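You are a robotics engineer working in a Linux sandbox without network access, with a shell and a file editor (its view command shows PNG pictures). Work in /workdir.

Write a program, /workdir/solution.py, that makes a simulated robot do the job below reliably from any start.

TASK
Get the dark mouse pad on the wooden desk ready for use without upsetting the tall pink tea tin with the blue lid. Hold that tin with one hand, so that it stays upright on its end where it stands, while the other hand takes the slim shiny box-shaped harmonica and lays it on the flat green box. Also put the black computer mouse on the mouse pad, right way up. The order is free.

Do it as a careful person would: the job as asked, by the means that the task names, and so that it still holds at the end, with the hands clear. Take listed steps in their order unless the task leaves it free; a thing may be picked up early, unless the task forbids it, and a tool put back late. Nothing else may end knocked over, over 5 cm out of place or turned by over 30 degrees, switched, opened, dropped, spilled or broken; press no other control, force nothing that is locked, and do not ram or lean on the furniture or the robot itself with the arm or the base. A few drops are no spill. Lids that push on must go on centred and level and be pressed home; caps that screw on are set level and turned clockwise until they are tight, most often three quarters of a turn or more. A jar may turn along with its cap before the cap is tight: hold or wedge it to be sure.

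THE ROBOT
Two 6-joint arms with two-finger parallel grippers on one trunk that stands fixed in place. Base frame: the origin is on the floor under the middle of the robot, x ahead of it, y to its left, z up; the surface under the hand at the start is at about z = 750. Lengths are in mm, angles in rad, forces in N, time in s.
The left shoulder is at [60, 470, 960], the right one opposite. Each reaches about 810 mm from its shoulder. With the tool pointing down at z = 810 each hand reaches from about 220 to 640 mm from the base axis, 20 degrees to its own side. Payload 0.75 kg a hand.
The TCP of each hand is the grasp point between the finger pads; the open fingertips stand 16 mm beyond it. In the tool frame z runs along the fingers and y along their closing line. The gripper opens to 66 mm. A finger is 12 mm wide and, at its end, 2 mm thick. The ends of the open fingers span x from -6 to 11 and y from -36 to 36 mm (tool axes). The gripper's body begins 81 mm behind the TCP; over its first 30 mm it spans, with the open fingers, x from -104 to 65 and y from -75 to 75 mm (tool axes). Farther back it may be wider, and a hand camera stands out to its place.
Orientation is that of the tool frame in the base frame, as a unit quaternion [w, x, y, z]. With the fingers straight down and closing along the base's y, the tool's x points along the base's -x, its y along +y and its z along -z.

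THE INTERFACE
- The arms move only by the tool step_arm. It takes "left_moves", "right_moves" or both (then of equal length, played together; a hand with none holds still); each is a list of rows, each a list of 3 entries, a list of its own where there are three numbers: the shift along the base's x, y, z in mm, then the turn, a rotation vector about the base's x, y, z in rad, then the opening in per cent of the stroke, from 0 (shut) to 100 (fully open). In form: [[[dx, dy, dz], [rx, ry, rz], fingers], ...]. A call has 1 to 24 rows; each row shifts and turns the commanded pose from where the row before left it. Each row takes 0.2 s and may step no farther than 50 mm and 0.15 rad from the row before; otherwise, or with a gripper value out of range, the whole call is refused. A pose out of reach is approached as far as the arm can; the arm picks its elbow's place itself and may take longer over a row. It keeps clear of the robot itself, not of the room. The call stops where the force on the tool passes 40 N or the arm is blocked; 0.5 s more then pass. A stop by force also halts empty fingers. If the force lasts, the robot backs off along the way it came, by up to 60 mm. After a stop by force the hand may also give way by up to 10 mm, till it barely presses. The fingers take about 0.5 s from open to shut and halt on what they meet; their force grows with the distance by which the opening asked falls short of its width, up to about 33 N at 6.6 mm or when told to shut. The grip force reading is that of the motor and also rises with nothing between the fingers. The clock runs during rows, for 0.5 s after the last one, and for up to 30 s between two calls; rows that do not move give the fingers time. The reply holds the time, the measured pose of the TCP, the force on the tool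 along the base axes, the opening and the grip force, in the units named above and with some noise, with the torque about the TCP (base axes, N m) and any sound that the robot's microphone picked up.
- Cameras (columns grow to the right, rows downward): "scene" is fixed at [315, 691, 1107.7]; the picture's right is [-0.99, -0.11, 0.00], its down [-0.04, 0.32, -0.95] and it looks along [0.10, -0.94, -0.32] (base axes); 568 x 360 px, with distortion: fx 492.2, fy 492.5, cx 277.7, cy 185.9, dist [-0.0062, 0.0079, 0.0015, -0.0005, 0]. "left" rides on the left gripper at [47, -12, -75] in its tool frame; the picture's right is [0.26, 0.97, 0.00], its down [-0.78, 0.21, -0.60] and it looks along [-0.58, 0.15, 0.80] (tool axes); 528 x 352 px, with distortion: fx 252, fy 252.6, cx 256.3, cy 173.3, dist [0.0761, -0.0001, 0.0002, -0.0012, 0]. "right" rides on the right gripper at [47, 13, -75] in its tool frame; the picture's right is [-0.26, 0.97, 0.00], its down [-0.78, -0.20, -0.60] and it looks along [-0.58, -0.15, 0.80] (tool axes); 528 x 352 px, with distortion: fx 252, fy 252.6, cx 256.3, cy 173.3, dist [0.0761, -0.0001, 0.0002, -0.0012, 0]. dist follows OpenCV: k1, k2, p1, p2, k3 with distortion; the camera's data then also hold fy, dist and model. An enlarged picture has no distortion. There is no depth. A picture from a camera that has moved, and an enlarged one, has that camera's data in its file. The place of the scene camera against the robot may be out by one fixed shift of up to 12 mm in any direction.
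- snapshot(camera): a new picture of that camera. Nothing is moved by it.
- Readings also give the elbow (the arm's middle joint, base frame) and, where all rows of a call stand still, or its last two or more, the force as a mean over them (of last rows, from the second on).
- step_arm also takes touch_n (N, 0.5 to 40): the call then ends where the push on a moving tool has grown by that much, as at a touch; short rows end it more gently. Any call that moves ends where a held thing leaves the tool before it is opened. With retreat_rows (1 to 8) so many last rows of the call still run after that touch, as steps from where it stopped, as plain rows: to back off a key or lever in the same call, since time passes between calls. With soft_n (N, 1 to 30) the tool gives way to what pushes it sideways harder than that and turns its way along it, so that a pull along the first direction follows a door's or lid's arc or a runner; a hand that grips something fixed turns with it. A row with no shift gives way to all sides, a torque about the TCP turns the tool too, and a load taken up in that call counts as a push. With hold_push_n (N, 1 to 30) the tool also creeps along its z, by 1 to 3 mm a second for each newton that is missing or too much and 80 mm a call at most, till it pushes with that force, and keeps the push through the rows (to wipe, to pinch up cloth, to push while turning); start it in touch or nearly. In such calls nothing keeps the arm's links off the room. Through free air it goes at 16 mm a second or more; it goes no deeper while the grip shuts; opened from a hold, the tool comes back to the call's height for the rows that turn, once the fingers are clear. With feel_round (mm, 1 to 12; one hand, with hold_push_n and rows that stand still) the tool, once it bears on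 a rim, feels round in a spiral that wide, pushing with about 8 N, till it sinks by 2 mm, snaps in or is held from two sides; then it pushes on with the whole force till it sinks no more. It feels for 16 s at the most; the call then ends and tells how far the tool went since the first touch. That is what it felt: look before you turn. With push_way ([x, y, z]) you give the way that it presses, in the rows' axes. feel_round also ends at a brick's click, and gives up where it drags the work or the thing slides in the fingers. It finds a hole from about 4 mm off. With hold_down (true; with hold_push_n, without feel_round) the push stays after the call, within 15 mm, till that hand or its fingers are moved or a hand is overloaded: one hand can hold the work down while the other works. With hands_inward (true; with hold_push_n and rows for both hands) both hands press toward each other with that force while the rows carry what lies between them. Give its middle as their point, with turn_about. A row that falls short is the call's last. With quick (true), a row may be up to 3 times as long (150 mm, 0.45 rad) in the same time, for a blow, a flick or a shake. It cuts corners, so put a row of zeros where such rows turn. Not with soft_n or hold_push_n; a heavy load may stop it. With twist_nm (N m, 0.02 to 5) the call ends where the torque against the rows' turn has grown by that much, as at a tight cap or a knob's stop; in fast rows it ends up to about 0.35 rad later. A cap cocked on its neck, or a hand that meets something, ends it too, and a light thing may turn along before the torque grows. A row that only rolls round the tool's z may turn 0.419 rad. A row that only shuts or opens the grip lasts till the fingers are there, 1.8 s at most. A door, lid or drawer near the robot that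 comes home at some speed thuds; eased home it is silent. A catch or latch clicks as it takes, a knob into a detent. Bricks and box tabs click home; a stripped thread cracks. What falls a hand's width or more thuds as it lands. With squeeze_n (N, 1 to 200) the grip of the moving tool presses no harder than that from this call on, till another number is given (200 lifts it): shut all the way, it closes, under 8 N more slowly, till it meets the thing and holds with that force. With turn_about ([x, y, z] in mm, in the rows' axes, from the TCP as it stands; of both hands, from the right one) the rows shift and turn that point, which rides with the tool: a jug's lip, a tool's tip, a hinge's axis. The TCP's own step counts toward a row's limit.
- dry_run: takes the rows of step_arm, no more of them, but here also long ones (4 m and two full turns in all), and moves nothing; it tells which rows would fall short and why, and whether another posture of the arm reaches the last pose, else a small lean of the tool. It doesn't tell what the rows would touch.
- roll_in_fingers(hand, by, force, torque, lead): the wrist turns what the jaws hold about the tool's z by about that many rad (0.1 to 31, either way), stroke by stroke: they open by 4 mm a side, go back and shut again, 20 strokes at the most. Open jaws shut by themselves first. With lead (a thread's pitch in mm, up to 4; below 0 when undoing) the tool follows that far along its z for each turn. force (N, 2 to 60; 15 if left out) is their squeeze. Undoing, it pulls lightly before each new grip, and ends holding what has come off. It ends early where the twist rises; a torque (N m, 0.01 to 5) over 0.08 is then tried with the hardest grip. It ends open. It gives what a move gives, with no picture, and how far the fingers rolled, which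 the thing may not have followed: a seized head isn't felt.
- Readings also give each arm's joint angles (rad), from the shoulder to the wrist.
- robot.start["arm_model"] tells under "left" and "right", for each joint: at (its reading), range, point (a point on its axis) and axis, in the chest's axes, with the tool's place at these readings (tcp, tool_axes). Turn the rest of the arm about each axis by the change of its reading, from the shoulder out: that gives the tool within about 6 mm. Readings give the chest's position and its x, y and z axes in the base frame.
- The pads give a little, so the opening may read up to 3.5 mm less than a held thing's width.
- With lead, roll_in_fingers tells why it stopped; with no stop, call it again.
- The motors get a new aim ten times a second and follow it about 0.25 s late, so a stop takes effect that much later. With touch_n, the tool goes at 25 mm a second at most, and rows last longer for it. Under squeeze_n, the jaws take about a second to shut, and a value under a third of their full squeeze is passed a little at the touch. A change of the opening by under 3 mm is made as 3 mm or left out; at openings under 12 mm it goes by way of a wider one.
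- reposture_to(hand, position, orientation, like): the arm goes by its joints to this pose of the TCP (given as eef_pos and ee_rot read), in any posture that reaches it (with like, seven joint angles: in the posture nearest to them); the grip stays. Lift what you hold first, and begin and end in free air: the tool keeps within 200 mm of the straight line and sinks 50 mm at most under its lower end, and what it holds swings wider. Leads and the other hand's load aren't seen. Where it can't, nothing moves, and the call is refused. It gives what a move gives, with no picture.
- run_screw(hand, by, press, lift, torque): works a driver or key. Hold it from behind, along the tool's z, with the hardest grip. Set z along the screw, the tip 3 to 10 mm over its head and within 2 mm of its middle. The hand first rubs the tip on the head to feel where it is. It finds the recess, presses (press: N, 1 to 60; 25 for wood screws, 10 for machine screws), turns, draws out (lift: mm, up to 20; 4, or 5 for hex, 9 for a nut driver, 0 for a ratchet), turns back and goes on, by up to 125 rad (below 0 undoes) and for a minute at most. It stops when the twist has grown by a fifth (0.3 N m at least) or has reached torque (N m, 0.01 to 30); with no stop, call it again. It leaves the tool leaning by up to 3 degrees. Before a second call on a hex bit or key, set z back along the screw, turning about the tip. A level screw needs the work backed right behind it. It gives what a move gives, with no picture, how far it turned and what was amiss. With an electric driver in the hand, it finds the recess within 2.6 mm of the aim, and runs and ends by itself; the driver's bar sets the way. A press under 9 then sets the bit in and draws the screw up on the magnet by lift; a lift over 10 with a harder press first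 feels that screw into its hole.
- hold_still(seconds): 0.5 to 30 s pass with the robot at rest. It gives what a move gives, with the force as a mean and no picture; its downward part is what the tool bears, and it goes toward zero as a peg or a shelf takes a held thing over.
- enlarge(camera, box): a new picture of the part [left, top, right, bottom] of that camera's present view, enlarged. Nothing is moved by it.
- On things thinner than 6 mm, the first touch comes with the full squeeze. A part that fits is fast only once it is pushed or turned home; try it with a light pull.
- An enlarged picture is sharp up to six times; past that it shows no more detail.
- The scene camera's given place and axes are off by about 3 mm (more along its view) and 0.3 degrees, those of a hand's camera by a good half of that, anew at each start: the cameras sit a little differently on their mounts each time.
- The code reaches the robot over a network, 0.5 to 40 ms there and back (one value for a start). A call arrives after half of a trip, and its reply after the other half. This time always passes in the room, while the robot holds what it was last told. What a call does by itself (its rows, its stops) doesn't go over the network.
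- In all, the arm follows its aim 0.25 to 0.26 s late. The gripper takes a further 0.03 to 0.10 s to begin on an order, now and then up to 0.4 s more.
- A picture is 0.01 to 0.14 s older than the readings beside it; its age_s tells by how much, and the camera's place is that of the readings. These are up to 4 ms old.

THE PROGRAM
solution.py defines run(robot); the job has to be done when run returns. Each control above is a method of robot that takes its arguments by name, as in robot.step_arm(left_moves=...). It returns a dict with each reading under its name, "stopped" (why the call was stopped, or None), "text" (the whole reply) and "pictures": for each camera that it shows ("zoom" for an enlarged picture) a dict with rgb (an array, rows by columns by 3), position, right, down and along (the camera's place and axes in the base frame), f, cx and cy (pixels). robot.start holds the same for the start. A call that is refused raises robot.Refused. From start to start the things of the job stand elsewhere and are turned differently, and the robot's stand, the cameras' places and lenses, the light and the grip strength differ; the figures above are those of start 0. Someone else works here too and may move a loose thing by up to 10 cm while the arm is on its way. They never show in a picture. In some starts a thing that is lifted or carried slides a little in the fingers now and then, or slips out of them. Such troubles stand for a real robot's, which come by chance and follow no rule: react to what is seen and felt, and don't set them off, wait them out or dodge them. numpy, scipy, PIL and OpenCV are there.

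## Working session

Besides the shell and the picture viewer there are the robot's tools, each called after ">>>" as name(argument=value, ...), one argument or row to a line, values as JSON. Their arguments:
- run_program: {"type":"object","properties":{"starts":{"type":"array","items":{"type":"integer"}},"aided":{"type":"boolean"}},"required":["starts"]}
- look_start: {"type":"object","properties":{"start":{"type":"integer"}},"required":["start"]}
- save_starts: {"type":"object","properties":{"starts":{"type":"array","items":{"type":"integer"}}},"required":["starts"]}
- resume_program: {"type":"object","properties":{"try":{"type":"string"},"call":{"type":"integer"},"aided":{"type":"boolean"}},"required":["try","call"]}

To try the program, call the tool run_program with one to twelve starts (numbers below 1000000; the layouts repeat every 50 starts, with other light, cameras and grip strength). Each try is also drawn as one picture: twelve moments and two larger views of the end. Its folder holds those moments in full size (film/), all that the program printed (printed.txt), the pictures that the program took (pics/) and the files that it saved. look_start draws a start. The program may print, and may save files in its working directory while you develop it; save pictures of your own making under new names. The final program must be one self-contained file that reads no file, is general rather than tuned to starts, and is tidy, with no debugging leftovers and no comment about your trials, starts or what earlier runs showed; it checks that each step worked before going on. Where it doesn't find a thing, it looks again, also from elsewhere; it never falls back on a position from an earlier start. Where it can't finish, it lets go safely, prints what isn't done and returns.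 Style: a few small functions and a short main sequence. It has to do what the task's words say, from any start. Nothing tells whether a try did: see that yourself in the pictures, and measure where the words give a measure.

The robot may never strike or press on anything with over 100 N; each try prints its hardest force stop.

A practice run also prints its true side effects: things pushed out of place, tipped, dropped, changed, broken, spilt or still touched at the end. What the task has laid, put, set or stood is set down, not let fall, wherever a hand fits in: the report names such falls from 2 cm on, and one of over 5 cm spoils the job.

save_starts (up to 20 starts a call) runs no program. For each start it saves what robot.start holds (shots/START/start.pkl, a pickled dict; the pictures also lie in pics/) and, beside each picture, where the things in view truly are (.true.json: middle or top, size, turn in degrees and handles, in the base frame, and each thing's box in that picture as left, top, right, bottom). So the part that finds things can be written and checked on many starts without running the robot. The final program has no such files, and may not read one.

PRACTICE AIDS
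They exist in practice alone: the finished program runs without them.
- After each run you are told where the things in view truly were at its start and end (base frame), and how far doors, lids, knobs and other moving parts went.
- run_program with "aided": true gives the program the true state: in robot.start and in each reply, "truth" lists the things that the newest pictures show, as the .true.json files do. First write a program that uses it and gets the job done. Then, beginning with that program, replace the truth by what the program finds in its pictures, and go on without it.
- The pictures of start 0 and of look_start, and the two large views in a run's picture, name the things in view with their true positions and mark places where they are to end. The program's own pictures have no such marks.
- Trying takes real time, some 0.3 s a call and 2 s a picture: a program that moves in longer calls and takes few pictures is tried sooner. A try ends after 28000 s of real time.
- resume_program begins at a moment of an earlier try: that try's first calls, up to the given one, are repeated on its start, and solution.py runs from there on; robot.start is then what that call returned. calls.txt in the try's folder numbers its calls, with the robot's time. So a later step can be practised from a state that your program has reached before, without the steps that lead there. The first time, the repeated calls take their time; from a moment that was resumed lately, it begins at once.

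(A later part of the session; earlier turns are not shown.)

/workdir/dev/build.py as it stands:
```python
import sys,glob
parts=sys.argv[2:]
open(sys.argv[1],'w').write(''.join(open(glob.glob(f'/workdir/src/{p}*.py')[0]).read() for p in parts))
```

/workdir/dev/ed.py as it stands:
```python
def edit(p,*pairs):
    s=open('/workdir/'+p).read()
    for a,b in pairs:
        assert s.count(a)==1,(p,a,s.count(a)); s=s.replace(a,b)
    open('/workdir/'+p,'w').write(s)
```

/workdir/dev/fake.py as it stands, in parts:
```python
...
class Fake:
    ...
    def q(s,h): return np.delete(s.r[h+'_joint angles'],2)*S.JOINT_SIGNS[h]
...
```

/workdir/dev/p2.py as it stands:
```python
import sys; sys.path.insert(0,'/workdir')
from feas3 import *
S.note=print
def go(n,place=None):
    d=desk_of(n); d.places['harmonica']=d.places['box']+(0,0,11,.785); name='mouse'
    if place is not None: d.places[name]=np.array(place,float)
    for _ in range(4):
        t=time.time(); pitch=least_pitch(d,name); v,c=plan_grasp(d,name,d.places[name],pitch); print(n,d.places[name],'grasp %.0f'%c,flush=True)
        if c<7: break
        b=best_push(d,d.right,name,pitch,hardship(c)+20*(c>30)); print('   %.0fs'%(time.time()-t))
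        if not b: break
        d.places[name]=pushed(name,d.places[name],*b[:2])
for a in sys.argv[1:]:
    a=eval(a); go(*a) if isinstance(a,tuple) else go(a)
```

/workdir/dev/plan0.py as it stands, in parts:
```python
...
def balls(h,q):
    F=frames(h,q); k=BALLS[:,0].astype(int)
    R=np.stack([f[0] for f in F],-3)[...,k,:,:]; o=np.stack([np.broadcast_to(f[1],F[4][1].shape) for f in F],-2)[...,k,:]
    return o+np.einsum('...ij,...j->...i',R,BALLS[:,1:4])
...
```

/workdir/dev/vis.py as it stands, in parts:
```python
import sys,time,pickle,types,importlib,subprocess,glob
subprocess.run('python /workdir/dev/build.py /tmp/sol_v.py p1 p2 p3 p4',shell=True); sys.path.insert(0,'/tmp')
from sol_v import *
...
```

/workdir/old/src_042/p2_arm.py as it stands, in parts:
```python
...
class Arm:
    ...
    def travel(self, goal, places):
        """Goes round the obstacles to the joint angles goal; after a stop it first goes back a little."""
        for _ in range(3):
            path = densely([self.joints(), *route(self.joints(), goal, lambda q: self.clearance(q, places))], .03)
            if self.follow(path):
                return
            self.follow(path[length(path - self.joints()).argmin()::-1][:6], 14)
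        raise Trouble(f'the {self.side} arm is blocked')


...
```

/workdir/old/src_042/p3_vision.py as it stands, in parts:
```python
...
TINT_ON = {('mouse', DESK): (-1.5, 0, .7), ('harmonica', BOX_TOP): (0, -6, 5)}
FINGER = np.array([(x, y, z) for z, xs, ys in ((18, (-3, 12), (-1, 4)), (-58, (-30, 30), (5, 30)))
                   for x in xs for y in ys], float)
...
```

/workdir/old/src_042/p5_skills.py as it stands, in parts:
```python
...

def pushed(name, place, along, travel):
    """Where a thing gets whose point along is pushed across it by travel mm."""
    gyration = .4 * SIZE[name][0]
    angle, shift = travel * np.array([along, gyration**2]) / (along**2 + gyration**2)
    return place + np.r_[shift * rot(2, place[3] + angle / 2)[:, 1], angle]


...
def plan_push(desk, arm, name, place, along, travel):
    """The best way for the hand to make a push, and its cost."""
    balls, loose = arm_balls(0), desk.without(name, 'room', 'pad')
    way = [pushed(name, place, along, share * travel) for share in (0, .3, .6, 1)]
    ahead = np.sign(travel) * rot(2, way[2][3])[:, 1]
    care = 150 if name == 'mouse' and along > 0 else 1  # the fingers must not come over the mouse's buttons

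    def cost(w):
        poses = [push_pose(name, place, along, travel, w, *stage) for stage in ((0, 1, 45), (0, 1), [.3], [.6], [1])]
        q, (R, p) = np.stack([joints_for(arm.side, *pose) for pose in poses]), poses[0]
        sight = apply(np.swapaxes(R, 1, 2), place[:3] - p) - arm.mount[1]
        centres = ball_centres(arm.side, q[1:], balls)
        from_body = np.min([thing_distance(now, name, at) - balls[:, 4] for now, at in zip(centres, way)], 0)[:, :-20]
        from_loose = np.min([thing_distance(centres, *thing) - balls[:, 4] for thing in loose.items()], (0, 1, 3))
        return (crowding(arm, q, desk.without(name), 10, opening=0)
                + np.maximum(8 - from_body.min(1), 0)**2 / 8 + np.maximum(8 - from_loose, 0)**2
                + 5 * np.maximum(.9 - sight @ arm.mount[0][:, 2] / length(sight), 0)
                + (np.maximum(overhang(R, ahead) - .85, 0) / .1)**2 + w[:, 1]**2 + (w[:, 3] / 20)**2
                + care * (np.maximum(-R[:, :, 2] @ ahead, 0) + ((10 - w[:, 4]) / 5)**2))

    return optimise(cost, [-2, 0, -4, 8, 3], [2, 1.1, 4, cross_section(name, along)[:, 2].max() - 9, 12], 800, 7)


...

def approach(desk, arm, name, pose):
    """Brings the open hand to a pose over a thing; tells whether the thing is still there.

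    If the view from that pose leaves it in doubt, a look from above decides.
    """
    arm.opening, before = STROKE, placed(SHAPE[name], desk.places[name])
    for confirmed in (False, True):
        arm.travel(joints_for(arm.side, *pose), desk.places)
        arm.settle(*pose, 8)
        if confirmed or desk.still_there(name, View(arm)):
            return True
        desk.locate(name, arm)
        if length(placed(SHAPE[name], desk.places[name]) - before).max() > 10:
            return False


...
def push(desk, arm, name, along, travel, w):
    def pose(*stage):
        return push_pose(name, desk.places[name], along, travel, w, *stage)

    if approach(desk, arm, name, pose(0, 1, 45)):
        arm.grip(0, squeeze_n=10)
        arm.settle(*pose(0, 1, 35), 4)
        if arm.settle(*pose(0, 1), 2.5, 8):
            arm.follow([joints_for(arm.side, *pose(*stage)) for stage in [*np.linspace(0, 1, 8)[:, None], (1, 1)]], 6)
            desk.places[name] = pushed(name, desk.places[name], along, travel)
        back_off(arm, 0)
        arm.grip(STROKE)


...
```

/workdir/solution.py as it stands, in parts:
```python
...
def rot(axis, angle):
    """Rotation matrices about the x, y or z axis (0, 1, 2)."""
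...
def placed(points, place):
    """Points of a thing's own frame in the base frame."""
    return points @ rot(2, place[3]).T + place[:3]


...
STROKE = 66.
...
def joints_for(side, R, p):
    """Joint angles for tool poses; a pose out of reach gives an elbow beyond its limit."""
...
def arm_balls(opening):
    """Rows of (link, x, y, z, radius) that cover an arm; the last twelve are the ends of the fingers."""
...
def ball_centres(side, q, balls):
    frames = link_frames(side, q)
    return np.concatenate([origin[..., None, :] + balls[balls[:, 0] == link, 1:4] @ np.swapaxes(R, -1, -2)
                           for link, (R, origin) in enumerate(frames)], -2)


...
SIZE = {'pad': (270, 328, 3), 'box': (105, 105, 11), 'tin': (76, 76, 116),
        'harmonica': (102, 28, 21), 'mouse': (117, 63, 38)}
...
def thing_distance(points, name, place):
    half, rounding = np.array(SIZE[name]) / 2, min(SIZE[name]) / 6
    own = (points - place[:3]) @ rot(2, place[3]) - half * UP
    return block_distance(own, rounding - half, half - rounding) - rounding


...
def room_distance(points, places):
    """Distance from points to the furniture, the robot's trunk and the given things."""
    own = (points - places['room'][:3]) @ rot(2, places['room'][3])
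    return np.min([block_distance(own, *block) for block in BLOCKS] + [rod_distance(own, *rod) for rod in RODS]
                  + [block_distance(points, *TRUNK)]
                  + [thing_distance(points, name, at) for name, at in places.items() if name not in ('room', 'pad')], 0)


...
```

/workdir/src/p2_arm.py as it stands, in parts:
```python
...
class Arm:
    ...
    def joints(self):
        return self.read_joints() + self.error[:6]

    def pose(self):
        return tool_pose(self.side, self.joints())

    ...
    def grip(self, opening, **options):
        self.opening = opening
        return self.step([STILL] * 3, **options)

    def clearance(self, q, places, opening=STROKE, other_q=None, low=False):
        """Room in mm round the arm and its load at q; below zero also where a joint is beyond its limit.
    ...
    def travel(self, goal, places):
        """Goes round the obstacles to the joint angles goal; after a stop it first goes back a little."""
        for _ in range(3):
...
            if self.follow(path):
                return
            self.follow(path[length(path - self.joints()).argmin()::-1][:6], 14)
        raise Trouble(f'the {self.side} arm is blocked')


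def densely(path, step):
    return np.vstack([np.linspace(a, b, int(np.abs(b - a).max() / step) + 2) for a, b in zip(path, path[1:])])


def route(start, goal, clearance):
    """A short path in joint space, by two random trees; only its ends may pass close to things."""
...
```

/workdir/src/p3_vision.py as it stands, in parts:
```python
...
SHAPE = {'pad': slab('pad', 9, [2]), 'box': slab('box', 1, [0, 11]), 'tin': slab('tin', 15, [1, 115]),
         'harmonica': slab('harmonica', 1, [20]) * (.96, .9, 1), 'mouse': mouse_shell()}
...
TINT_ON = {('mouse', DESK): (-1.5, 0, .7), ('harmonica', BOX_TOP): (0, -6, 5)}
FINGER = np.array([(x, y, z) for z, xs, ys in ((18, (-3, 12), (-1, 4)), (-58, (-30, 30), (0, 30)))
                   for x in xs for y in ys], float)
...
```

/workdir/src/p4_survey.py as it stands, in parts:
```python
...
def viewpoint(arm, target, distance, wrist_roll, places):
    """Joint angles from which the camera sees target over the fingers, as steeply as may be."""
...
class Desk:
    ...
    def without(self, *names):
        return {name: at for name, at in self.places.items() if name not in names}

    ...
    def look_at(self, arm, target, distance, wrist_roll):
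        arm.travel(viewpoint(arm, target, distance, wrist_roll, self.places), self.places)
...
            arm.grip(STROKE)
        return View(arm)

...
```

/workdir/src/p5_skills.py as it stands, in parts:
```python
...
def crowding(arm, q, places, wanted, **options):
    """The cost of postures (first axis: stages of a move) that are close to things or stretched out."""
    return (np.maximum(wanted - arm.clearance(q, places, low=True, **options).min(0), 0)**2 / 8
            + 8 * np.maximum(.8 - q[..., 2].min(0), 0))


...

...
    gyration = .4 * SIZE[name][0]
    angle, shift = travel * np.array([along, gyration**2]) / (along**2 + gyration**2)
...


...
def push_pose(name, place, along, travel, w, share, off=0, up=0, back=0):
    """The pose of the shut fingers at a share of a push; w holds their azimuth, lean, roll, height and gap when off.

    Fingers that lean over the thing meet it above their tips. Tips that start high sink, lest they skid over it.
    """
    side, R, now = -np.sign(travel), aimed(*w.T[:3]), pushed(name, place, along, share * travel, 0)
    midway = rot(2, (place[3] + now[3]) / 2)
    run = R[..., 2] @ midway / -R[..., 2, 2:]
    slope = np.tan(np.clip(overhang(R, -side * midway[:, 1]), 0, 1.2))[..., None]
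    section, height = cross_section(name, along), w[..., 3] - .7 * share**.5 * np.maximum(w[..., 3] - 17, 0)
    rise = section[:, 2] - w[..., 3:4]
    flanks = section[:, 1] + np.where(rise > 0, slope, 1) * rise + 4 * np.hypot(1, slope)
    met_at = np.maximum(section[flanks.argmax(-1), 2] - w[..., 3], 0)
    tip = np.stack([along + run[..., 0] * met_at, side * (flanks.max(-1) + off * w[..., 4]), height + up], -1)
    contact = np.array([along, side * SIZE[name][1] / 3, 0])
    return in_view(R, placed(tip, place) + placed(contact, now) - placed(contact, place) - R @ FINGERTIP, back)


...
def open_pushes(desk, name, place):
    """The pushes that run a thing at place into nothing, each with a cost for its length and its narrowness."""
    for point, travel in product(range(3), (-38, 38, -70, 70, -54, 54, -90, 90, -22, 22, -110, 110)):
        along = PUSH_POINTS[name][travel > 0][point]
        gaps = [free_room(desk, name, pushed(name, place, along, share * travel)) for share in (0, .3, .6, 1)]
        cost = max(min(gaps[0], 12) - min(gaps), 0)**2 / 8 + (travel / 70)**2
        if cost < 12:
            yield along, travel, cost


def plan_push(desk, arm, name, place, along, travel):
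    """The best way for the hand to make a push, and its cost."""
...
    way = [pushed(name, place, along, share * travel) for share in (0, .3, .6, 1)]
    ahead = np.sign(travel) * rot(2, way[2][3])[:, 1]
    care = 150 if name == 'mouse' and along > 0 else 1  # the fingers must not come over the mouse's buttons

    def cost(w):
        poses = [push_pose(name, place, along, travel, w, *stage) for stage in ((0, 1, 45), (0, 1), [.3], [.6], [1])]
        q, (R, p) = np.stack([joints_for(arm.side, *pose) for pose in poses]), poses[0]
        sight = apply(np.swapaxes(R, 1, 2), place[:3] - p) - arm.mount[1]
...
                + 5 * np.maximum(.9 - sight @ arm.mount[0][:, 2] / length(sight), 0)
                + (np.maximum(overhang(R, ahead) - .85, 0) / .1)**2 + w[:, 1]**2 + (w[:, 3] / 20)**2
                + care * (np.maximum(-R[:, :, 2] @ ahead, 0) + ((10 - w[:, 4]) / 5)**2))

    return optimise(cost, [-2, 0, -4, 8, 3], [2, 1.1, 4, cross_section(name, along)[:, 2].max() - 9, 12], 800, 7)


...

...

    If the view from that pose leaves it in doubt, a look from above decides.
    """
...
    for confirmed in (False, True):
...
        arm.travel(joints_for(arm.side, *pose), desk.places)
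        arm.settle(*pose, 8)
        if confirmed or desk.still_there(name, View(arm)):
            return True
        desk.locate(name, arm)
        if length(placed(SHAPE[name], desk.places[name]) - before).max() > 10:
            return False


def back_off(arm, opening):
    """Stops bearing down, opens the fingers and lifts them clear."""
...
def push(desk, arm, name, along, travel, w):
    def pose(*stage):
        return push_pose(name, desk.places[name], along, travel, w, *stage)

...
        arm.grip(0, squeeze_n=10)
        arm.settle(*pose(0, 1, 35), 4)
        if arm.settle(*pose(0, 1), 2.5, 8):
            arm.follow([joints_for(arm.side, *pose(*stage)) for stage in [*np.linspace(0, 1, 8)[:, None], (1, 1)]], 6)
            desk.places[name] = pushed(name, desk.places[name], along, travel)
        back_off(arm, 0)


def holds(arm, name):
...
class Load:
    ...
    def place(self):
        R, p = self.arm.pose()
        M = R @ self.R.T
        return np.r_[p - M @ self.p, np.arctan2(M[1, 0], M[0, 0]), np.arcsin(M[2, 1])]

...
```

```bash
cd /workdir/dev; cat > /tmp/e1.py <<'EOF'
import sys; sys.path.insert(0,'/workdir/dev')
from ed import edit
edit('src/p5_skills.py',
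('''def pushed(name, place, along, travel):
    """Where a thing gets whose point along is pushed across it by travel mm."""
    gyration = .4 * SIZE[name][0]
    angle, shift = travel * np.array([along, gyration**2]) / (along**2 + gyration**2)
    return place + np.r_[shift * rot(2, place[3] + angle / 2)[:, 1], angle]
''','''def pushed(name, place, along, travel, drift=.003):
    """Where a thing gets whose point along is pushed across it by travel mm; it also drifts toward its other end."""
    gyration = .4 * SIZE[name][0]
    angle, shift = travel * np.array([along, gyration**2]) / (along**2 + gyration**2)
    return place + np.r_[rot(2, place[3] + angle / 2) @ [-drift * along * abs(travel), shift, 0], angle]
'''),
('''pushed(name, place, along, share * travel)
    midway''','''pushed(name, place, along, share * travel, 0)
    midway'''),
('''    balls, loose = arm_balls(0), desk.without(name, 'room', 'pad')
''','''    balls, rest = arm_balls(0), desk.without(name)
    hand = balls[balls[:, 0] == 4]
'''),
('''        from_loose = np.min([thing_distance(centres, *thing) - balls[:, 4] for thing in loose.items()], (0, 1, 3))
        return (crowding(arm, q, desk.without(name), 10, opening=0)
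                + np.maximum(8 - from_body.min(1), 0)**2 / 8 + np.maximum(8 - from_loose, 0)**2
''','''        from_rest = (room_distance(centres, rest) - hand[:, 4]).min((0, 2))
        return (crowding(arm, q, rest, 10, opening=0)
                + np.maximum(8 - from_body.min(1), 0)**2 / 8 + np.maximum(8 - from_rest, 0)**2
'''),
('''        centres = ball_centres(arm.side, q[1:], balls)
        from_body = np.min([thing_distance(now, name, at) - balls[:, 4] for now, at in zip(centres, way)], 0)[:, :-20]
''','''        centres = ball_centres(arm.side, q[1:], hand)
        from_body = np.min([thing_distance(now, name, at) - hand[:, 4] for now, at in zip(centres, way)], 0)[:, :-20]
'''),
('''def approach(desk, arm, name, pose):
    """Brings the open hand to a pose over a thing; tells whether the thing is still there.

    If the view from that pose leaves it in doubt, a look from above decides.
    """
    arm.opening, before = STROKE, placed(SHAPE[name], desk.places[name])
    for confirmed in (False, True):
        arm.travel(''','''def approach(desk, arm, name, pose, opening=STROKE):
    """Brings the hand to a pose over a thing; tells whether the thing is still there.

    If the view from that pose leaves it in doubt, a look from above decides.
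    """
    before = placed(SHAPE[name], desk.places[name])
    for confirmed in (False, True):
        arm.opening = opening
        arm.travel('''),
('''    if approach(desk, arm, name, pose(0, 1, 45)):
        arm.grip(0, squeeze_n=10)
''','''    roomy = arm.clearance(joints_for(arm.side, *pose(0, 1, 45)), desk.places) > 10
    if approach(desk, arm, name, pose(0, 1, 45), STROKE if roomy else 0):
        arm.grip(0, squeeze_n=10)
'''),
('''        back_off(arm, 0)
        arm.grip(STROKE)
''','''        back_off(arm, 0)
'''),
)
edit('src/p5_skills.py',('''    balls, rest = arm_balls(0), desk.without(name)
    hand = balls[balls[:, 0] == 4]
''','''    hand, rest = arm_balls(0)[arm_balls(0)[:, 0] == 4], desk.without(name)
'''))
edit('src/p2_arm.py',
('''            path = densely([self.joints(), *route(self.joints(), goal, lambda q: self.clearance(q, places))], .03)
''','''            way = route(self.joints(), goal, lambda q: self.clearance(q, places, self.opening))
            path = densely([self.joints(), *way], .03)
'''))
edit('src/p3_vision.py',('(-58, (-30, 30), (5, 30))','(-58, (-30, 30), (0, 30))'))
edit('src/p4_survey.py',
('''        arm.travel(viewpoint(arm, target, distance, wrist_roll, self.places), self.places)
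''','''        arm.travel(viewpoint(arm, target, distance, wrist_roll, self.places), self.places)
        if not arm.opening:
            arm.grip(STROKE)
'''))
EOF
python /tmp/e1.py; cd /workdir; python dev/build.py solution.py p1 p2 p3 p4 p5 x0; cd dev; export OMP_NUM_THREADS=1 OPENBLAS_NUM_THREADS=1; time python fake.py 4 0 | tail -5
```

```text
 4  27s rows 891 views 21 [7, 83, 51] | ti 0.0 gr 0.7 ca 0.4 gr 2.0 ca 1.2 | har 3 mouse [-39. -70.] 
 0  45s rows 1416 views 28 [10, 26, 1] | ti 0.9 gr 4.1 ca 12.4 gr 7.5 sh 5.2 gr 1.3 ca 0.8 | har 3 mouse [-20. -62.] Not done: move harmonica, because the harmonica is not to be seen
real	0m45.183s
user	1m5.330s
sys	0m5.630s
```

```bash
cd /workdir/dev; export OMP_NUM_THREADS=1 OPENBLAS_NUM_THREADS=1; cat pe3.py; cat fake.py | head -70
```

```text
"""effect of all pushes"""
import pickle,sys,glob,re,numpy as np; sys.path.insert(0,'/workdir')
from solution import *
for d in sorted(sum([glob.glob(f'../runs/{r}_start*') for r in sys.argv[1:]],[])):
    try: S=pickle.load(open(d+'/steps.pkl','rb')); st=pickle.load(open(d+'/state.pkl','rb'))[0]
    except Exception: continue
    L=open(d+'/notes.txt').read().splitlines(); name=None
    for i,l in enumerate(L):
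        if ' grasp ' in l: name=l.split()[2]
        if 'awkward' in l: name='harmonica'
        m=re.match(r'\[(\d+)\] shove \((-?\d+), (-?\d+), array\(\[(.*)\]\)\) (.*)',l)
        if not m: continue
        v,along,travel=map(int,m.groups()[:3]); w=np.array([float(x) for x in m.group(4).split(',')])
        nxt=[int(x[1:x.index(']')]) for x in L[i+1:] if ' grasp ' in x or 'awkward' in x]; e=nxt[0] if nxt else len(st)-1
        P=[(a,b) for a,b in zip(S,S[1:]) if v<=b['views']<=e and b['opening']==0 and b['n']>5 and (b['pose'][1]+b['pose'][0]@FINGERTIP)[2]<790 and length(b['shift'][:2])>15]
        if not P or e>=len(st): continue
        a,b=P[0]; z=[(x['pose'][1]+x['pose'][0]@FINGERTIP)[2] for x in (a,b)]
        before,after=st[b['views']-1][0][name],st[e][0][name]; exp=pushed(name,before,along,travel)
        R=aimed(*w[:3]); oh=overhang(R,np.sign(travel)*rot(2,(before[3]+exp[3])/2)[:,1])
        da=(after[3]-before[3]+np.pi/2)%np.pi-np.pi/2 if name=='harmonica' else (after[3]-before[3]+np.pi)%(2*np.pi)-np.pi
        print(d[8:],name[:3],'%4d %4d lean %.2f oh %5.2f h %4.1f z %4.1f %4.1f cost %5s'%(along,travel,w[1],oh,w[3],z[0]-before[2],z[1]-before[2],m.group(5)),'turn %5.2f of %5.2f shift %3.0f of %3.0f'%(da,exp[3]-before[3],length((after-before)[:2]),length((exp-before)[:2])),'own',((after-before)[:3]@rot(2,before[3]+da/2))[:2].round(),'per travel',np.r_[((after-before)[:3]@rot(2,before[3]+da/2))[:2]/(abs(travel),travel),100*da/travel])
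"""Kinematic stand-in for the robot with flat-coloured pictures, to try the flow offline."""
import sys,os,numpy as np,time,cv2,traceback; sys.path.insert(0,'/workdir')
import solution as S
from lib import load,truth,padxy,STARTS,proj
from feas2 import places_of
COL={'pad':(85,55,45),'box':(50,120,60),'tin':(120,130,190),'harmonica':(200,200,200),'mouse':(35,30,32)}
class Fake:
    class Refused(Exception): pass
    def __init__(s,n,P=None):
        s.start=load(n); s.r=dict(s.start); s.r['stopped']=None; s.P=P or places_of(truth(n),padxy(n)); s.P['room']=s.P['pad']; s.cmd={}; s.minc={}; s.rows=0; s.held=None
        s.mount={h:S.Arm(s,h).mount for h in S.SHOULDER}
    def q(s,h): return np.delete(s.r[h+'_joint angles'],2)*S.JOINT_SIGNS[h]
    def step_arm(s,left_moves=None,right_moves=None,**k):
        s.r=dict(s.r)
        for h,m in(('left',left_moves),('right',right_moves)):
            if not m: continue
            Q=[s.q(h)]; s.cmd.setdefault(h,S.tool_pose(h,Q[0]))
            for d,w,g in m:
                assert np.linalg.norm(d)<=50 and np.linalg.norm(w)<=.15,(d,w)
                R,p=s.cmd[h]=S.turn(w)@s.cmd[h][0],s.cmd[h][1]+d; q=S.joints_for(h,R,p); q[1]=np.clip(Q[-1][1],q[1]-.022,q[1]+.022); s.rows+=1
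                for _ in range(60):
                    R,p=S.tool_pose(h,q); tips=p+(S.FINGERTIP+[[0,g*.33,0],[0,-g*.33,0]])@R.T
                    if tips[:,2].min()>750 and not (h=='left' and S.thing_distance(tips[tips[:,2].argmax()],'tin',s.P['tin'])<0): break
                    q[1]-=.001
                d=p-S.tool_pose(h,Q[-1])[1]; Q.append(q); tip=p+R@S.FINGERTIP
                if h=='right' and g==0 and not s.held and hasattr(s,'push') or (h=='right' and g==0 and not s.held and s.r[h+'_grip_width']<5):
                    for n in('mouse','harmonica'):
                        for _ in range(30):
                            if S.thing_distance(tip*[1,1,0]+[0,0,s.P[n][2]+8],n,s.P[n])<4 and tip[2]<775:
                                at=s.P[n]; u=np.array(d[:2])/(np.linalg.norm(d[:2])+1e-9); r=tip[:2]-at[:2]; a=r[0]*u[1]-r[1]*u[0]; c=.3*S.SIZE[n][0]
                                s.P[n]=at+np.r_[u*c*c,0,a]/(a*a+c*c)
            Q=np.array(Q); assert np.abs(np.diff(Q,axis=0)).max()<.5,np.abs(np.diff(Q,axis=0)).max()
            w=max(g*.66,54*(h=='left')); s.r[h+'_finger_force']=5
            if h=='right':
                if g>0: s.held=None
                elif not s.held and s.r[h+'_grip_width']>30:
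                    for n in('mouse','harmonica'):
                        if S.thing_distance(tip,n,s.P[n])<3: s.held=(n,R.T@S.rot(2,s.P[n][3]),R.T@(s.P[n][:3]-p))
                if s.held:
                    n,a,b=s.held; M=R@a; s.P[n]=np.r_[p+R@b,np.arctan2(M[1,0],M[0,0])]; w=S.SIZE[n][1]-1
            B=S.arm_balls(w); C=S.ball_centres(h,Q[1:],B); o='left' if h=='right' else 'right'; Bo=S.arm_balls(66); Co=S.ball_centres(o,s.q(o),Bo)
            for key,v in((h[0]+'room',S.room_distance(C,{k:v for k,v in s.P.items() if k=='room' or (k=='tin' and h=='right')})-B[:,4]),('arms',S.length(C[:,:,None]-Co)-B[:,4,None]-Bo[:,4])):
                if s.rows>8: s.minc[key]=min(s.minc.get(key,999),int(v.min()))
            s.r[h+'_joint angles']=np.insert(Q[-1]*S.JOINT_SIGNS[h],2,0); s.r[h+'_grip_width']=w
        return s.r
    def hold_still(s,seconds): return s.r
    def snapshot(s,camera):
        R,p=S.tool_pose(camera,s.q(camera)); C=R@s.mount[camera][0]; pic=dict(s.start['pictures'][camera]); pic.update(position=p+R@s.mount[camera][1],right=C[:,0],down=C[:,1],along=C[:,2],dist=np.zeros(5))
        im=np.zeros((352,528,3),np.uint8)+np.uint8([170,110,65])
        for n in['pad','box']+sorted(['tin','mouse','harmonica'],key=lambda n:-S.length(s.P[n][:3]-pic['position'])):
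            X=S.placed(S.SHAPE[n],s.P[n]); a=X[:,None]+np.linspace(0,1,9)[:,None,None,None]*(X-X[:,None]) if n=='pad' else X
            uv,z=proj(pic,a.reshape(-1,3)); uv=uv[z>15]
            if len(uv)>2: cv2.fillConvexPoly(im,cv2.convexHull(np.rint(uv*8).astype(np.int32)),COL[n],cv2.LINE_AA,3)
        pic['rgb']=im; return {'pictures':{camera:pic}}
def one(n,P=None):
    d=f'/tmp/fake{n}'; os.makedirs(d,exist_ok=True); os.chdir(d); open('notes.txt','w'); S.LOG.clear(); S.LOG.update(views=[],notes=[])
    f=Fake(n%50,P); t=time.time(); msg=''; said=[]; S.print=lambda *a:said.append(str(a[-1]))
    try: S.run(f); msg=' '.join(said)
    except Exception as e: msg=repr(e) if isinstance(e,S.Trouble) else traceback.format_exc()[-500:]
    costs=' '.join('%s %.1f'%(a[0][:2],a[-1]) for k,a in S.LOG['notes'] if a[0] in('grasp','carry','tin grip','shove'))
    return '%2d %3.0fs rows %d views %d %s | %s | har %.0f mouse %s %s'%(n,time.time()-t,f.rows,len(S.LOG['views']),list(f.minc.values()),costs,S.length(f.P['harmonica'][:2]-f.P['box'][:2]),(f.P['mouse']-f.P['pad'])[:2].round(),msg)
if __name__=='__main__':
    import multiprocessing as mp
    with mp.Pool(2) as pool:
        for o in pool.imap(one,list(map(int,sys.argv[1:])) or STARTS): print(o,flush=True)
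```

```bash
cd /workdir/dev; export OMP_NUM_THREADS=1 OPENBLAS_NUM_THREADS=1; cat /tmp/fake0/notes.txt | cut -c1-150 | sed -n 1,60p; python pe3.py 02 03 04 2>/dev/null | head; ls ../runs | tail -30; python pe3.py '02?' '03?' '04?' | grep ' har ' | cut -c1-30,75-220
```

```text
[3] pad [552.22  36.21 750.     0.01] 0.86 0.70 0.32
[3] pad [551.9   36.49 750.     0.01] 0.86 0.70 0.29
[3] pad [553.73 -86.39 750.     0.01] 0.44 0.72 0.83
[3] pad [552.31  35.26 750.     0.01] 0.86 0.70 0.33
[3] search tin [480.93  74.21 753.     0.76] [0.99]
[8] search tin [483.74  74.66 753.     0.76] [0.98, 0.71]
[11] search tin [483.03  76.86 753.     0.76] [0.98, 0.57]
[11] search box [ 399.51 -200.33  750.     -0.  ] [0.99, 0.82, 0.7]
[11] search mouse [ 535.69 -191.8   750.      0.79] [0.98, 0.85]
[11] search harmonica [596.09  25.36 753.     1.92] [0.92, 0.74, 0.69]
[11] awkward 4.09
[11] tin grip [ 0.19  0.65 -0.35 -0.61] 0.93
[12] close tin [-2.48  0.23  0.   -0.  ] [-1.5   0.11] 0.98 0.74
[12] pressed 6.71 [-0.57  0.91 -1.71] [-0.3  0.1 -0.5] 54.0
[12] held [-0.27  0.44  1.65] [-0.3  0.1 -0.5] 54 5
[12] grasp harmonica 0.00 [-0.76 -0.89 -0.26 -0.63 -7.01] 4.08
[13] close harmonica [-0.99 -2.15  0.    0.01] [-0.21 -0.23] 0.96 1.00
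[13] down [ -0.77   3.21 -10.54] [0.6 0.9 0.4]
[13] sunk [ -0.96   3.85 -13.09] [0.6 0.9 0.4] 44.00000000000001
[13] sunk [ -0.99   3.96 -13.54] [0.6 0.9 0.4] 36.0
[13] closed 27 5 -17.83
[13] carry [ -0.58  -0.21  -1.81 124.04  84.24   6.01   0.26   0.05] 12.44
[13] set [-1.33 -2.44 -5.49  0.   -0.01] [0.6 0.9 0.4] 27
[14] close box [-1.04 -0.62  0.    0.  ] [-1.03 -0.62] 0.97 0.84
[15] close harmonica [-20.67   7.05   0.     0.32] [-20.54   6.89] 0.17 0.94
[17] search harmonica [ 398.18 -202.76  761.     -0.51] []
[19] search harmonica [ 398.18 -202.76  761.     -0.51] []
[21] search harmonica [ 398.18 -202.76  761.     -0.51] []
[21] tin after [462.08  60.55 868.74] [-0.3  0.1 -0.5] 54 5
[21] grasp mouse 0.31 [ -0.19   0.27  -0.15   0.02 -12.5 ] 7.46
[21] shove (42, -38, array([-0.42,  0.15, -1.53,  8.  , 10.01])) 5.22
[22] close mouse [ 0.31  0.31  0.   -0.01] [0.31 0.2 ] 0.99 0.93
[23] close mouse [ 6.06  6.23  0.   -0.28] [6.18 5.63] 0.99 1.00
[25] search mouse [ 549.55 -205.38  750.      0.09] [0.98, 0.78, 0.78, 0.81, 0.54, 0.51]
[25] grasp mouse 0.32 [ -0.65  -0.37  -0.01  -0.02 -12.5 ] 1.31
[26] close mouse [-0.22  0.08  0.   -0.  ] [-0.1   0.08] 0.99 1.00
[26] down [-2.1  -0.9  -4.85] [0.6 0.9 0.4]
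[26] closed 62 5 -5.39
[26] carry [-0.25 -0.65  0.93 -1.8  -1.5   0.    0.08 -0.09] 0.80
[26] set [-0.79 -0.69 -3.41  0.    0.  ] [0.6 0.9 0.4] 62
[27] close pad [0.35 0.78 0.   0.  ] [0.13 0.74] 0.85 0.48
[28] close mouse [-2.36  0.19  0.    0.01] [-2.09  0.41] 0.99 1.00
032_start42
032_start43
032_start44
032_start45
032_start46
032_start47
032_start48
032_start49
033_start46
033_start48
035_start48
036_start3
036_start47
037_start27
037_start46
037_start48
037_start70
037_start96
037_start98
038_start48
039_start11
039_start34
039_start46
039_start48
040_start46
041_start46
042_start46
042_start48
042_start96
042_start98
022_start20 har   38  -54 lean turn -0.56 of -0.66 shift  46 of  30 own [  4. -46.] per travel [0.08 0.84 1.05]
022_start20 har  -38  -22 lean turn  0.03 of  0.27 shift 300 of  12 own [-181.  239.] per travel [ -8.21 -10.86  -0.12]
030_start27 har    0   22 lean turn -0.14 of  0.00 shift  14 of  22 own [-2. 14.] per travel [-0.11  0.64 -0.64]
030_start29 har   38   54 lean turn  0.67 of  0.66 shift  35 of  30 own [ 5. 35.] per travel [0.09 0.64 1.23]
031_start79 har   38   54 lean turn  0.61 of  0.66 shift  34 of  30 own [-0. 34.] per travel [-0.01  0.62  1.12]
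037_start27 har    0   22 lean turn -0.08 of  0.00 shift  19 of  22 own [-3. 18.] per travel [-0.12  0.84 -0.39]
```

```bash
cd /workdir/dev; cat > /tmp/e2.py <<'EOF'
import sys; sys.path.insert(0,'/workdir/dev')
from ed import edit
edit('src/p5_skills.py',
('''def pushed(name, place, along, travel, drift=.003):
    """Where a thing gets whose point along is pushed across it by travel mm; it also drifts toward its other end."""
    gyration = .4 * SIZE[name][0]
    angle, shift = travel * np.array([along, gyration**2]) / (along**2 + gyration**2)
    return place + np.r_[rot(2, place[3] + angle / 2) @ [-drift * along * abs(travel), shift, 0], angle]
''','''def pushed(name, place, along, travel, taper=.003):
    """Where a thing gets whose point along is pushed across it by travel mm; the tapered mouse also slides away."""
    gyration, drift = .4 * SIZE[name][0], -taper * along * abs(travel) * (name == 'mouse')
    angle, shift = travel * np.array([along, gyration**2]) / (along**2 + gyration**2)
    return place + np.r_[rot(2, place[3] + angle / 2) @ [drift, shift, 0], angle]
'''))
EOF
python /tmp/e2.py; cd /workdir; python dev/build.py solution.py p1 p2 p3 p4 p5 x0; cd dev; export OMP_NUM_THREADS=1 OPENBLAS_NUM_THREADS=1; time timeout 570 python p2.py 48 46 34 11
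```

```text
48 [ 596.   -124.    750.      1.75] grasp 888
shove (-14, 54, array([-0.36,  0.82, -0.01, 28.52,  8.88])) 72.48088661044426
   220s
48 [ 546.41 -122.53  750.      1.43] grasp 387
shove (-42, -90, array([-0.55,  0.76,  2.24, 17.74,  7.71])) 14.974515061104231
   194s
48 [589.74 -95.4  750.     2.38] grasp 1702
shove (-42, -38, array([-0.29,  0.87,  2.12, 19.84,  9.01])) 9.246019774660523
   17s
48 [596.77 -74.99 750.     2.79] grasp 10
shove None 6.315645843327335
   20s
46 [ 608.   -111.    750.      1.62] grasp 986
real	9m30.011s
user	8m41.159s
sys	0m48.485s
```

>>> run_program(
  starts=[48,46,34,11],
  aided=true,
)

```text
start 48: the program ran to its end; ended at 583 s after 191 calls; force stops 0; side effects: none; picture: runs/043_start48/film.png
truly, at the start (base frame, mm): tea tin middle [485.0, 201.0, 809.0], turned -36.0 degrees; harmonica middle [507.0, 25.0, 763.0], turned -103.0 degrees; green string box middle [444.0, -114.0, 755.0], turned -23.0 degrees; wireless mouse middle [596.0, -124.0, 769.0], turned 10.0 degrees; mouse pad top [555.0, 141.0, 753.0], turned -90.0 degrees; foam windscreen middle [344.0, 342.0, 981.0], turned 136.0 degrees; microphone middle [337.0, 337.0, 949.0], turned to -0.0 degrees (shut -25.0, open 25.0); microphone mute button middle [307.0, 325.0, 925.0], slid to -0.0 (shut 0.0, open 2.0); toy robot middle [414.0, -229.0, 820.0], turned -140.0 degrees; computer glass door middle [543.0, -206.0, 958.0], turned to 0.0 degrees (shut 0.0, open 42.0); microphone plug middle [319.0, 323.0, 866.0], turned -90.0 degrees; lid middle [485.0, 201.0, 860.0], turned -36.0 degrees; green string box flap middle [444.0, -115.0, 761.0], turned to -0.0 degrees (shut 0.0, open 150.0); boom head middle [389.0,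 397.0, 903.0], turned to -0.0 degrees (shut -45.0, open 12.0); mouse forward button middle [565.0, -114.0, 769.0], slid to -0.0 (shut 0.0, open 1.0); mouse back button middle [567.0, -130.0, 769.0], slid to -0.0 (shut 0.0, open 1.0)
truly, at the end (base frame, mm): tea tin middle [483.0, 202.0, 809.0], turned -35.0 degrees; harmonica middle [444.0, -118.0, 772.0], turned 116.0 degrees; green string box middle [444.0, -114.0, 755.0], turned -23.0 degrees; wireless mouse middle [528.0, 99.0, 772.0], turned 117.0 degrees; mouse pad top [556.0, 146.0, 753.0], turned -88.0 degrees; foam windscreen middle [344.0, 342.0, 981.0], turned 136.0 degrees; microphone middle [337.0, 337.0, 949.0], turned to -0.0 degrees (shut -25.0, open 25.0); boom head middle [389.0, 397.0, 903.0], turned to -0.0 degrees (shut -45.0, open 12.0); microphone cable middle [345.0, 346.0, 868.0]; microphone plug middle [319.0, 323.0, 866.0], turned -90.0 degrees; boom upper arm middle [518.0, 530.0, 965.0], turned to 0.0 degrees (shut -12.0, open 45.0); upper case fan middle [455.0, -408.0, 986.0], turned to 0.0 degrees (shut 0.0, open 360.0); boom upper link middle [533.0, 546.0, 945.0], turned to 0.0 degrees (shut -12.0, open 45.0); toy robot middle [414.0, -229.0, 820.0], turned -140.0 degrees; lower case fan middle [455.0, -408.0, 864.0], turned to 0.0 degrees (shut 0.0, open 360.0); computer glass door middle [543.0, -206.0, 958.0], turned to 0.0 degrees (shut 0.0, open 42.0)
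truly, parts that move: microphone turns from -25 (shut) to 25 (open) degrees: -0 at the start, -0 to -0 on the way, -0 at the end; microphone mute button slides from 0 (shut) to 2 (open) mm: -0 at the start, -0 to -0 on the way, -0 at the end; computer glass door turns from 0 (shut) to 42 (open) degrees: 0 at the start, 0 to 0 on the way, 0 at the end; green string box flap turns from 0 (shut) to 150 (open) degrees: -0 at the start, -0 to -0 on the way, -0 at the end; boom head turns from -45 (shut) to 12 (open) degrees: -0 at the start, -0 to -0 on the way, -0 at the end; mouse forward button slides from 0 (shut) to 1 (open) mm: -0 at the start, -0 to -0 on the way, -0 at the end; mouse back button slides from 0 (shut) to 1 (open) mm: -0 at the start, -0 to -0 on the way, -0 at the end; forward arrow key slides from 0 (shut) to 4 (open) mm: -0 at the start, -0 to -0 on the way, -0 at the end

start 46: the program ran to its end; ended at 561 s after 188 calls; force stops 0; side effects: none; picture: runs/043_start46/film.png
truly, at the start (base frame, mm): tea tin middle [588.0, 194.0, 809.0], turned 172.0 degrees; harmonica middle [477.0, 23.0, 763.0], turned 97.0 degrees; green string box middle [402.0, -116.0, 755.0], turned -31.0 degrees; wireless mouse middle [608.0, -111.0, 769.0], turned 3.0 degrees; mouse pad top [555.0, 141.0, 753.0], turned -90.0 degrees; mobile phone middle [386.0, 780.0, 754.0], turned -78.0 degrees; computer glass door middle [542.0, -207.0, 958.0], turned to 0.0 degrees (shut 0.0, open 42.0); orange usb stick middle [374.0, 855.0, 754.0], turned -71.0 degrees; toy robot middle [413.0, -231.0, 820.0], turned -140.0 degrees; boom upper arm middle [518.0, 530.0, 965.0], turned to 0.0 degrees (shut -12.0, open 45.0); boom upper link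 middle [533.0, 546.0, 945.0], turned to 0.0 degrees (shut -12.0, open 45.0); string winder head middle [495.0, 814.0, 757.0], turned to 0.0 degrees (shut 0.0, open 360.0); furry clip microphone middle [567.0, 580.0, 1009.0], turned -90.0 degrees; upper case fan middle [455.0, -410.0, 986.0], turned to 0.0 degrees (shut 0.0, open 360.0); guitar tuner middle [430.0, 920.0, 758.0], turned -98.0 degrees; green string box flap middle [402.0, -117.0, 761.0], turned to -0.0 degrees (shut 0.0, open 150.0)
truly, at the end (base frame, mm): tea tin middle [594.0, 193.0, 809.0], turned 171.0 degrees; harmonica middle [404.0, -116.0, 772.0], turned -76.0 degrees; green string box middle [402.0, -116.0, 755.0], turned -31.0 degrees; wireless mouse middle [528.0, 83.0, 772.0], turned -55.0 degrees; mouse pad top [557.0, 140.0, 753.0], turned -90.0 degrees; foam windscreen middle [344.0, 342.0, 981.0], turned 136.0 degrees; microphone middle [337.0, 337.0, 949.0], turned to -0.0 degrees (shut -25.0, open 25.0); boom head middle [389.0, 397.0, 903.0], turned to -0.0 degrees (shut -45.0, open 12.0); microphone cable middle [345.0, 346.0, 868.0]; microphone plug middle [319.0, 323.0, 866.0], turned -90.0 degrees; boom upper arm middle [518.0, 530.0, 965.0], turned to 0.0 degrees (shut -12.0, open 45.0); upper case fan middle [455.0, -410.0, 986.0], turned to 0.0 degrees (shut 0.0, open 360.0); boom upper link middle [533.0, 546.0, 945.0], turned to 0.0 degrees (shut -12.0, open 45.0); furry clip microphone middle [567.0, 580.0, 1009.0], turned -90.0 degrees; toy robot middle [413.0, -231.0, 820.0], turned -140.0 degrees; lower case fan middle [455.0, -410.0, 864.0], turned to 0.0 degrees (shut 0.0, open 360.0)
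truly, parts that move: computer glass door turns from 0 (shut) to 42 (open) degrees: 0 at the start, 0 to 0 on the way, 0 at the end; boom upper arm turns from -12 (shut) to 45 (open) degrees: 0 at the start, 0 to 0 on the way, 0 at the end; boom upper link turns from -12 (shut) to 45 (open) degrees: 0 at the start, 0 to 0 on the way, 0 at the end; string winder head turns from 0 (shut) to 360 (open) degrees: 0 at the start, 0 to 0 on the way, 0 at the end; upper case fan turns from 0 (shut) to 360 (open) degrees: 0 at the start, 0 to 0 on the way, 0 at the end; green string box flap turns from 0 (shut) to 150 (open) degrees: -0 at the start, -0 to -0 on the way, -0 at the end; control key slides from 0 (shut) to 4 (open) mm: -0 at the start, -0 to -0 on the way, -0 at the end; boom elbow turns from -35 (shut) to 15 (open) degrees: -0 at the start, -0 to -0 on the way, -0 at the end

start 34: the program ran to its end; ended at 423 s after 144 calls; force stops 0; side effects: none; picture: runs/043_start34/film.png
truly, at the start (base frame, mm): tea tin middle [569.0, 217.0, 809.0], turned -109.0 degrees; harmonica middle [446.0, 116.0, 763.0], turned 24.0 degrees; green string box middle [391.0, -112.0, 755.0], turned 145.0 degrees; wireless mouse middle [565.0, -114.0, 769.0], turned 172.0 degrees; mouse pad top [505.0, 141.0, 753.0], turned -90.0 degrees; computer glass door middle [492.0, -207.0, 958.0], turned to 0.0 degrees (shut 0.0, open 42.0); toy robot middle [363.0, -231.0, 820.0], turned -140.0 degrees; foam windscreen middle [294.0, 342.0, 981.0], turned 136.0 degrees; microphone middle [287.0, 337.0, 949.0], turned to -0.0 degrees (shut -25.0, open 25.0); green string box flap middle [391.0, -111.0, 761.0], turned to -0.0 degrees (shut 0.0, open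 150.0); microphone mute button middle [257.0, 325.0, 925.0], slid to -0.0 (shut 0.0, open 2.0); microphone plug middle [269.0, 323.0, 866.0], turned -90.0 degrees; microphone cable middle [295.0, 346.0, 868.0]; second mouse button middle [545.0, -142.0, 773.0], slid to -0.0 (shut 0.0, open 1.0); boom head middle [339.0, 397.0, 903.0], turned to -0.0 degrees (shut -45.0, open 12.0); scroll wheel middle [561.0, -146.0, 772.0], turned to 0.0 degrees (shut 0.0, open 360.0)
truly, at the end (base frame, mm): tea tin middle [574.0, 215.0, 809.0], turned -109.0 degrees; harmonica middle [390.0, -115.0, 772.0], turned -80.0 degrees; green string box middle [391.0, -112.0, 755.0], turned 145.0 degrees; wireless mouse middle [477.0, 90.0, 772.0], turned -62.0 degrees; mouse pad top [507.0, 140.0, 753.0], turned -90.0 degrees; foam windscreen middle [294.0, 342.0, 981.0], turned 136.0 degrees; microphone middle [287.0, 337.0, 949.0], turned to -0.0 degrees (shut -25.0, open 25.0); boom head middle [339.0, 397.0, 903.0], turned to -0.0 degrees (shut -45.0, open 12.0); boom upper arm middle [468.0, 530.0, 965.0], turned to 0.0 degrees (shut -12.0, open 45.0); microphone cable middle [295.0, 346.0, 868.0]; upper case fan middle [405.0, -410.0, 986.0], turned to 0.0 degrees (shut 0.0, open 360.0); microphone plug middle [269.0, 323.0, 866.0], turned -90.0 degrees; boom upper link middle [483.0, 546.0, 945.0], turned to 0.0 degrees (shut -12.0, open 45.0); furry clip microphone middle [517.0, 580.0, 1009.0], turned -90.0 degrees; lower case fan middle [405.0, -410.0, 864.0], turned to 0.0 degrees (shut 0.0, open 360.0); toy robot middle [363.0, -231.0, 820.0], turned -140.0 degrees
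truly, parts that move: computer glass door turns from 0 (shut) to 42 (open) degrees: 0 at the start, 0 to 0 on the way, 0 at the end; microphone turns from -25 (shut) to 25 (open) degrees: -0 at the start, -0 to -0 on the way, -0 at the end; green string box flap turns from 0 (shut) to 150 (open) degrees: -0 at the start, -0 to -0 on the way, -0 at the end; microphone mute button slides from 0 (shut) to 2 (open) mm: -0 at the start, -0 to -0 on the way, -0 at the end; second mouse button slides from 0 (shut) to 1 (open) mm: -0 at the start, -0 to -0 on the way, -0 at the end; boom head turns from -45 (shut) to 12 (open) degrees: -0 at the start, -0 to -0 on the way, -0 at the end; scroll wheel turns from 0 (shut) to 360 (open) degrees: 0 at the start, 0 to 0 on the way, 0 at the end; forward arrow key slides from 0 (shut) to 4 (open) mm: -0 at the start, -0 to -0 on the way, -0 at the end

start 11: the program ran to its end; ended at 483 s after 170 calls; force stops 0; side effects: none; picture: runs/043_start11/film.png
truly, at the start (base frame, mm): tea tin middle [489.0, 169.0, 809.0], turned -37.0 degrees; harmonica middle [544.0, 80.0, 763.0], turned -170.0 degrees; green string box middle [317.0, -184.0, 755.0], turned -178.0 degrees; wireless mouse middle [556.0, -145.0, 769.0], turned 4.0 degrees; mouse pad top [505.0, 91.0, 753.0], turned -90.0 degrees; computer glass door middle [492.0, -257.0, 958.0], turned to 0.0 degrees (shut 0.0, open 42.0); foam windscreen middle [294.0, 292.0, 981.0], turned 136.0 degrees; microphone middle [287.0, 287.0, 949.0], turned to -0.0 degrees (shut -25.0, open 25.0); toy robot middle [363.0, -281.0, 820.0], turned -140.0 degrees; microphone plug middle [269.0, 273.0, 866.0], turned -90.0 degrees; lid middle [489.0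, 169.0, 860.0], turned -37.0 degrees; microphone cable middle [295.0, 296.0, 868.0]; green string box flap middle [317.0, -183.0, 761.0], turned to -0.0 degrees (shut 0.0, open 150.0); boom head middle [339.0, 347.0, 903.0], turned to -0.0 degrees (shut -45.0, open 12.0); mouse forward button middle [526.0, -132.0, 769.0], slid to -0.0 (shut 0.0, open 1.0); mouse back button middle [527.0, -148.0, 769.0], slid to -0.0 (shut 0.0, open 1.0)
truly, at the end (base frame, mm): tea tin middle [493.0, 178.0, 809.0], turned -36.0 degrees; harmonica middle [316.0, -186.0, 772.0], turned 48.0 degrees; green string box middle [317.0, -184.0, 755.0], turned -178.0 degrees; wireless mouse middle [478.0, 38.0, 772.0], turned -51.0 degrees; mouse pad top [507.0, 101.0, 753.0], turned -90.0 degrees; foam windscreen middle [294.0, 292.0, 981.0], turned 136.0 degrees; boom head middle [339.0, 347.0, 903.0], turned to -0.0 degrees (shut -45.0, open 12.0); boom upper arm middle [468.0, 480.0, 965.0], turned to 0.0 degrees (shut -12.0, open 45.0); microphone middle [287.0, 287.0, 949.0], turned to -0.0 degrees (shut -25.0, open 25.0); boom upper link middle [483.0, 496.0, 945.0], turned to 0.0 degrees (shut -12.0, open 45.0); microphone cable middle [295.0, 296.0, 868.0]; upper case fan middle [405.0, -460.0, 986.0], turned to 0.0 degrees (shut 0.0, open 360.0); microphone plug middle [269.0, 273.0, 866.0], turned -90.0 degrees; toy robot middle [363.0, -281.0, 820.0], turned -140.0 degrees; lower case fan middle [405.0, -460.0, 864.0], turned to 0.0 degrees (shut 0.0, open 360.0); computer glass door middle [492.0, -257.0, 958.0], turned to 0.0 degrees (shut 0.0, open 42.0)
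truly, parts that move: computer glass door turns from 0 (shut) to 42 (open) degrees: 0 at the start, 0 to 0 on the way, 0 at the end; microphone turns from -25 (shut) to 25 (open) degrees: -0 at the start, -0 to -0 on the way, -0 at the end; green string box flap turns from 0 (shut) to 150 (open) degrees: -0 at the start, -0 to -0 on the way, -0 at the end; boom head turns from -45 (shut) to 12 (open) degrees: -0 at the start, -0 to -0 on the way, -0 at the end; mouse forward button slides from 0 (shut) to 1 (open) mm: -0 at the start, -0 to -0 on the way, -0 at the end; mouse back button slides from 0 (shut) to 1 (open) mm: -0 at the start, -0 to 0.2 on the way, -0 at the end; forward arrow key slides from 0 (shut) to 4 (open) mm: -0 at the start, -0 to -0 on the way, -0 at the end; end key slides from 0 (shut) to 4 (open) mm: -0 at the start, -0 to -0 on the way, -0 at the end
```

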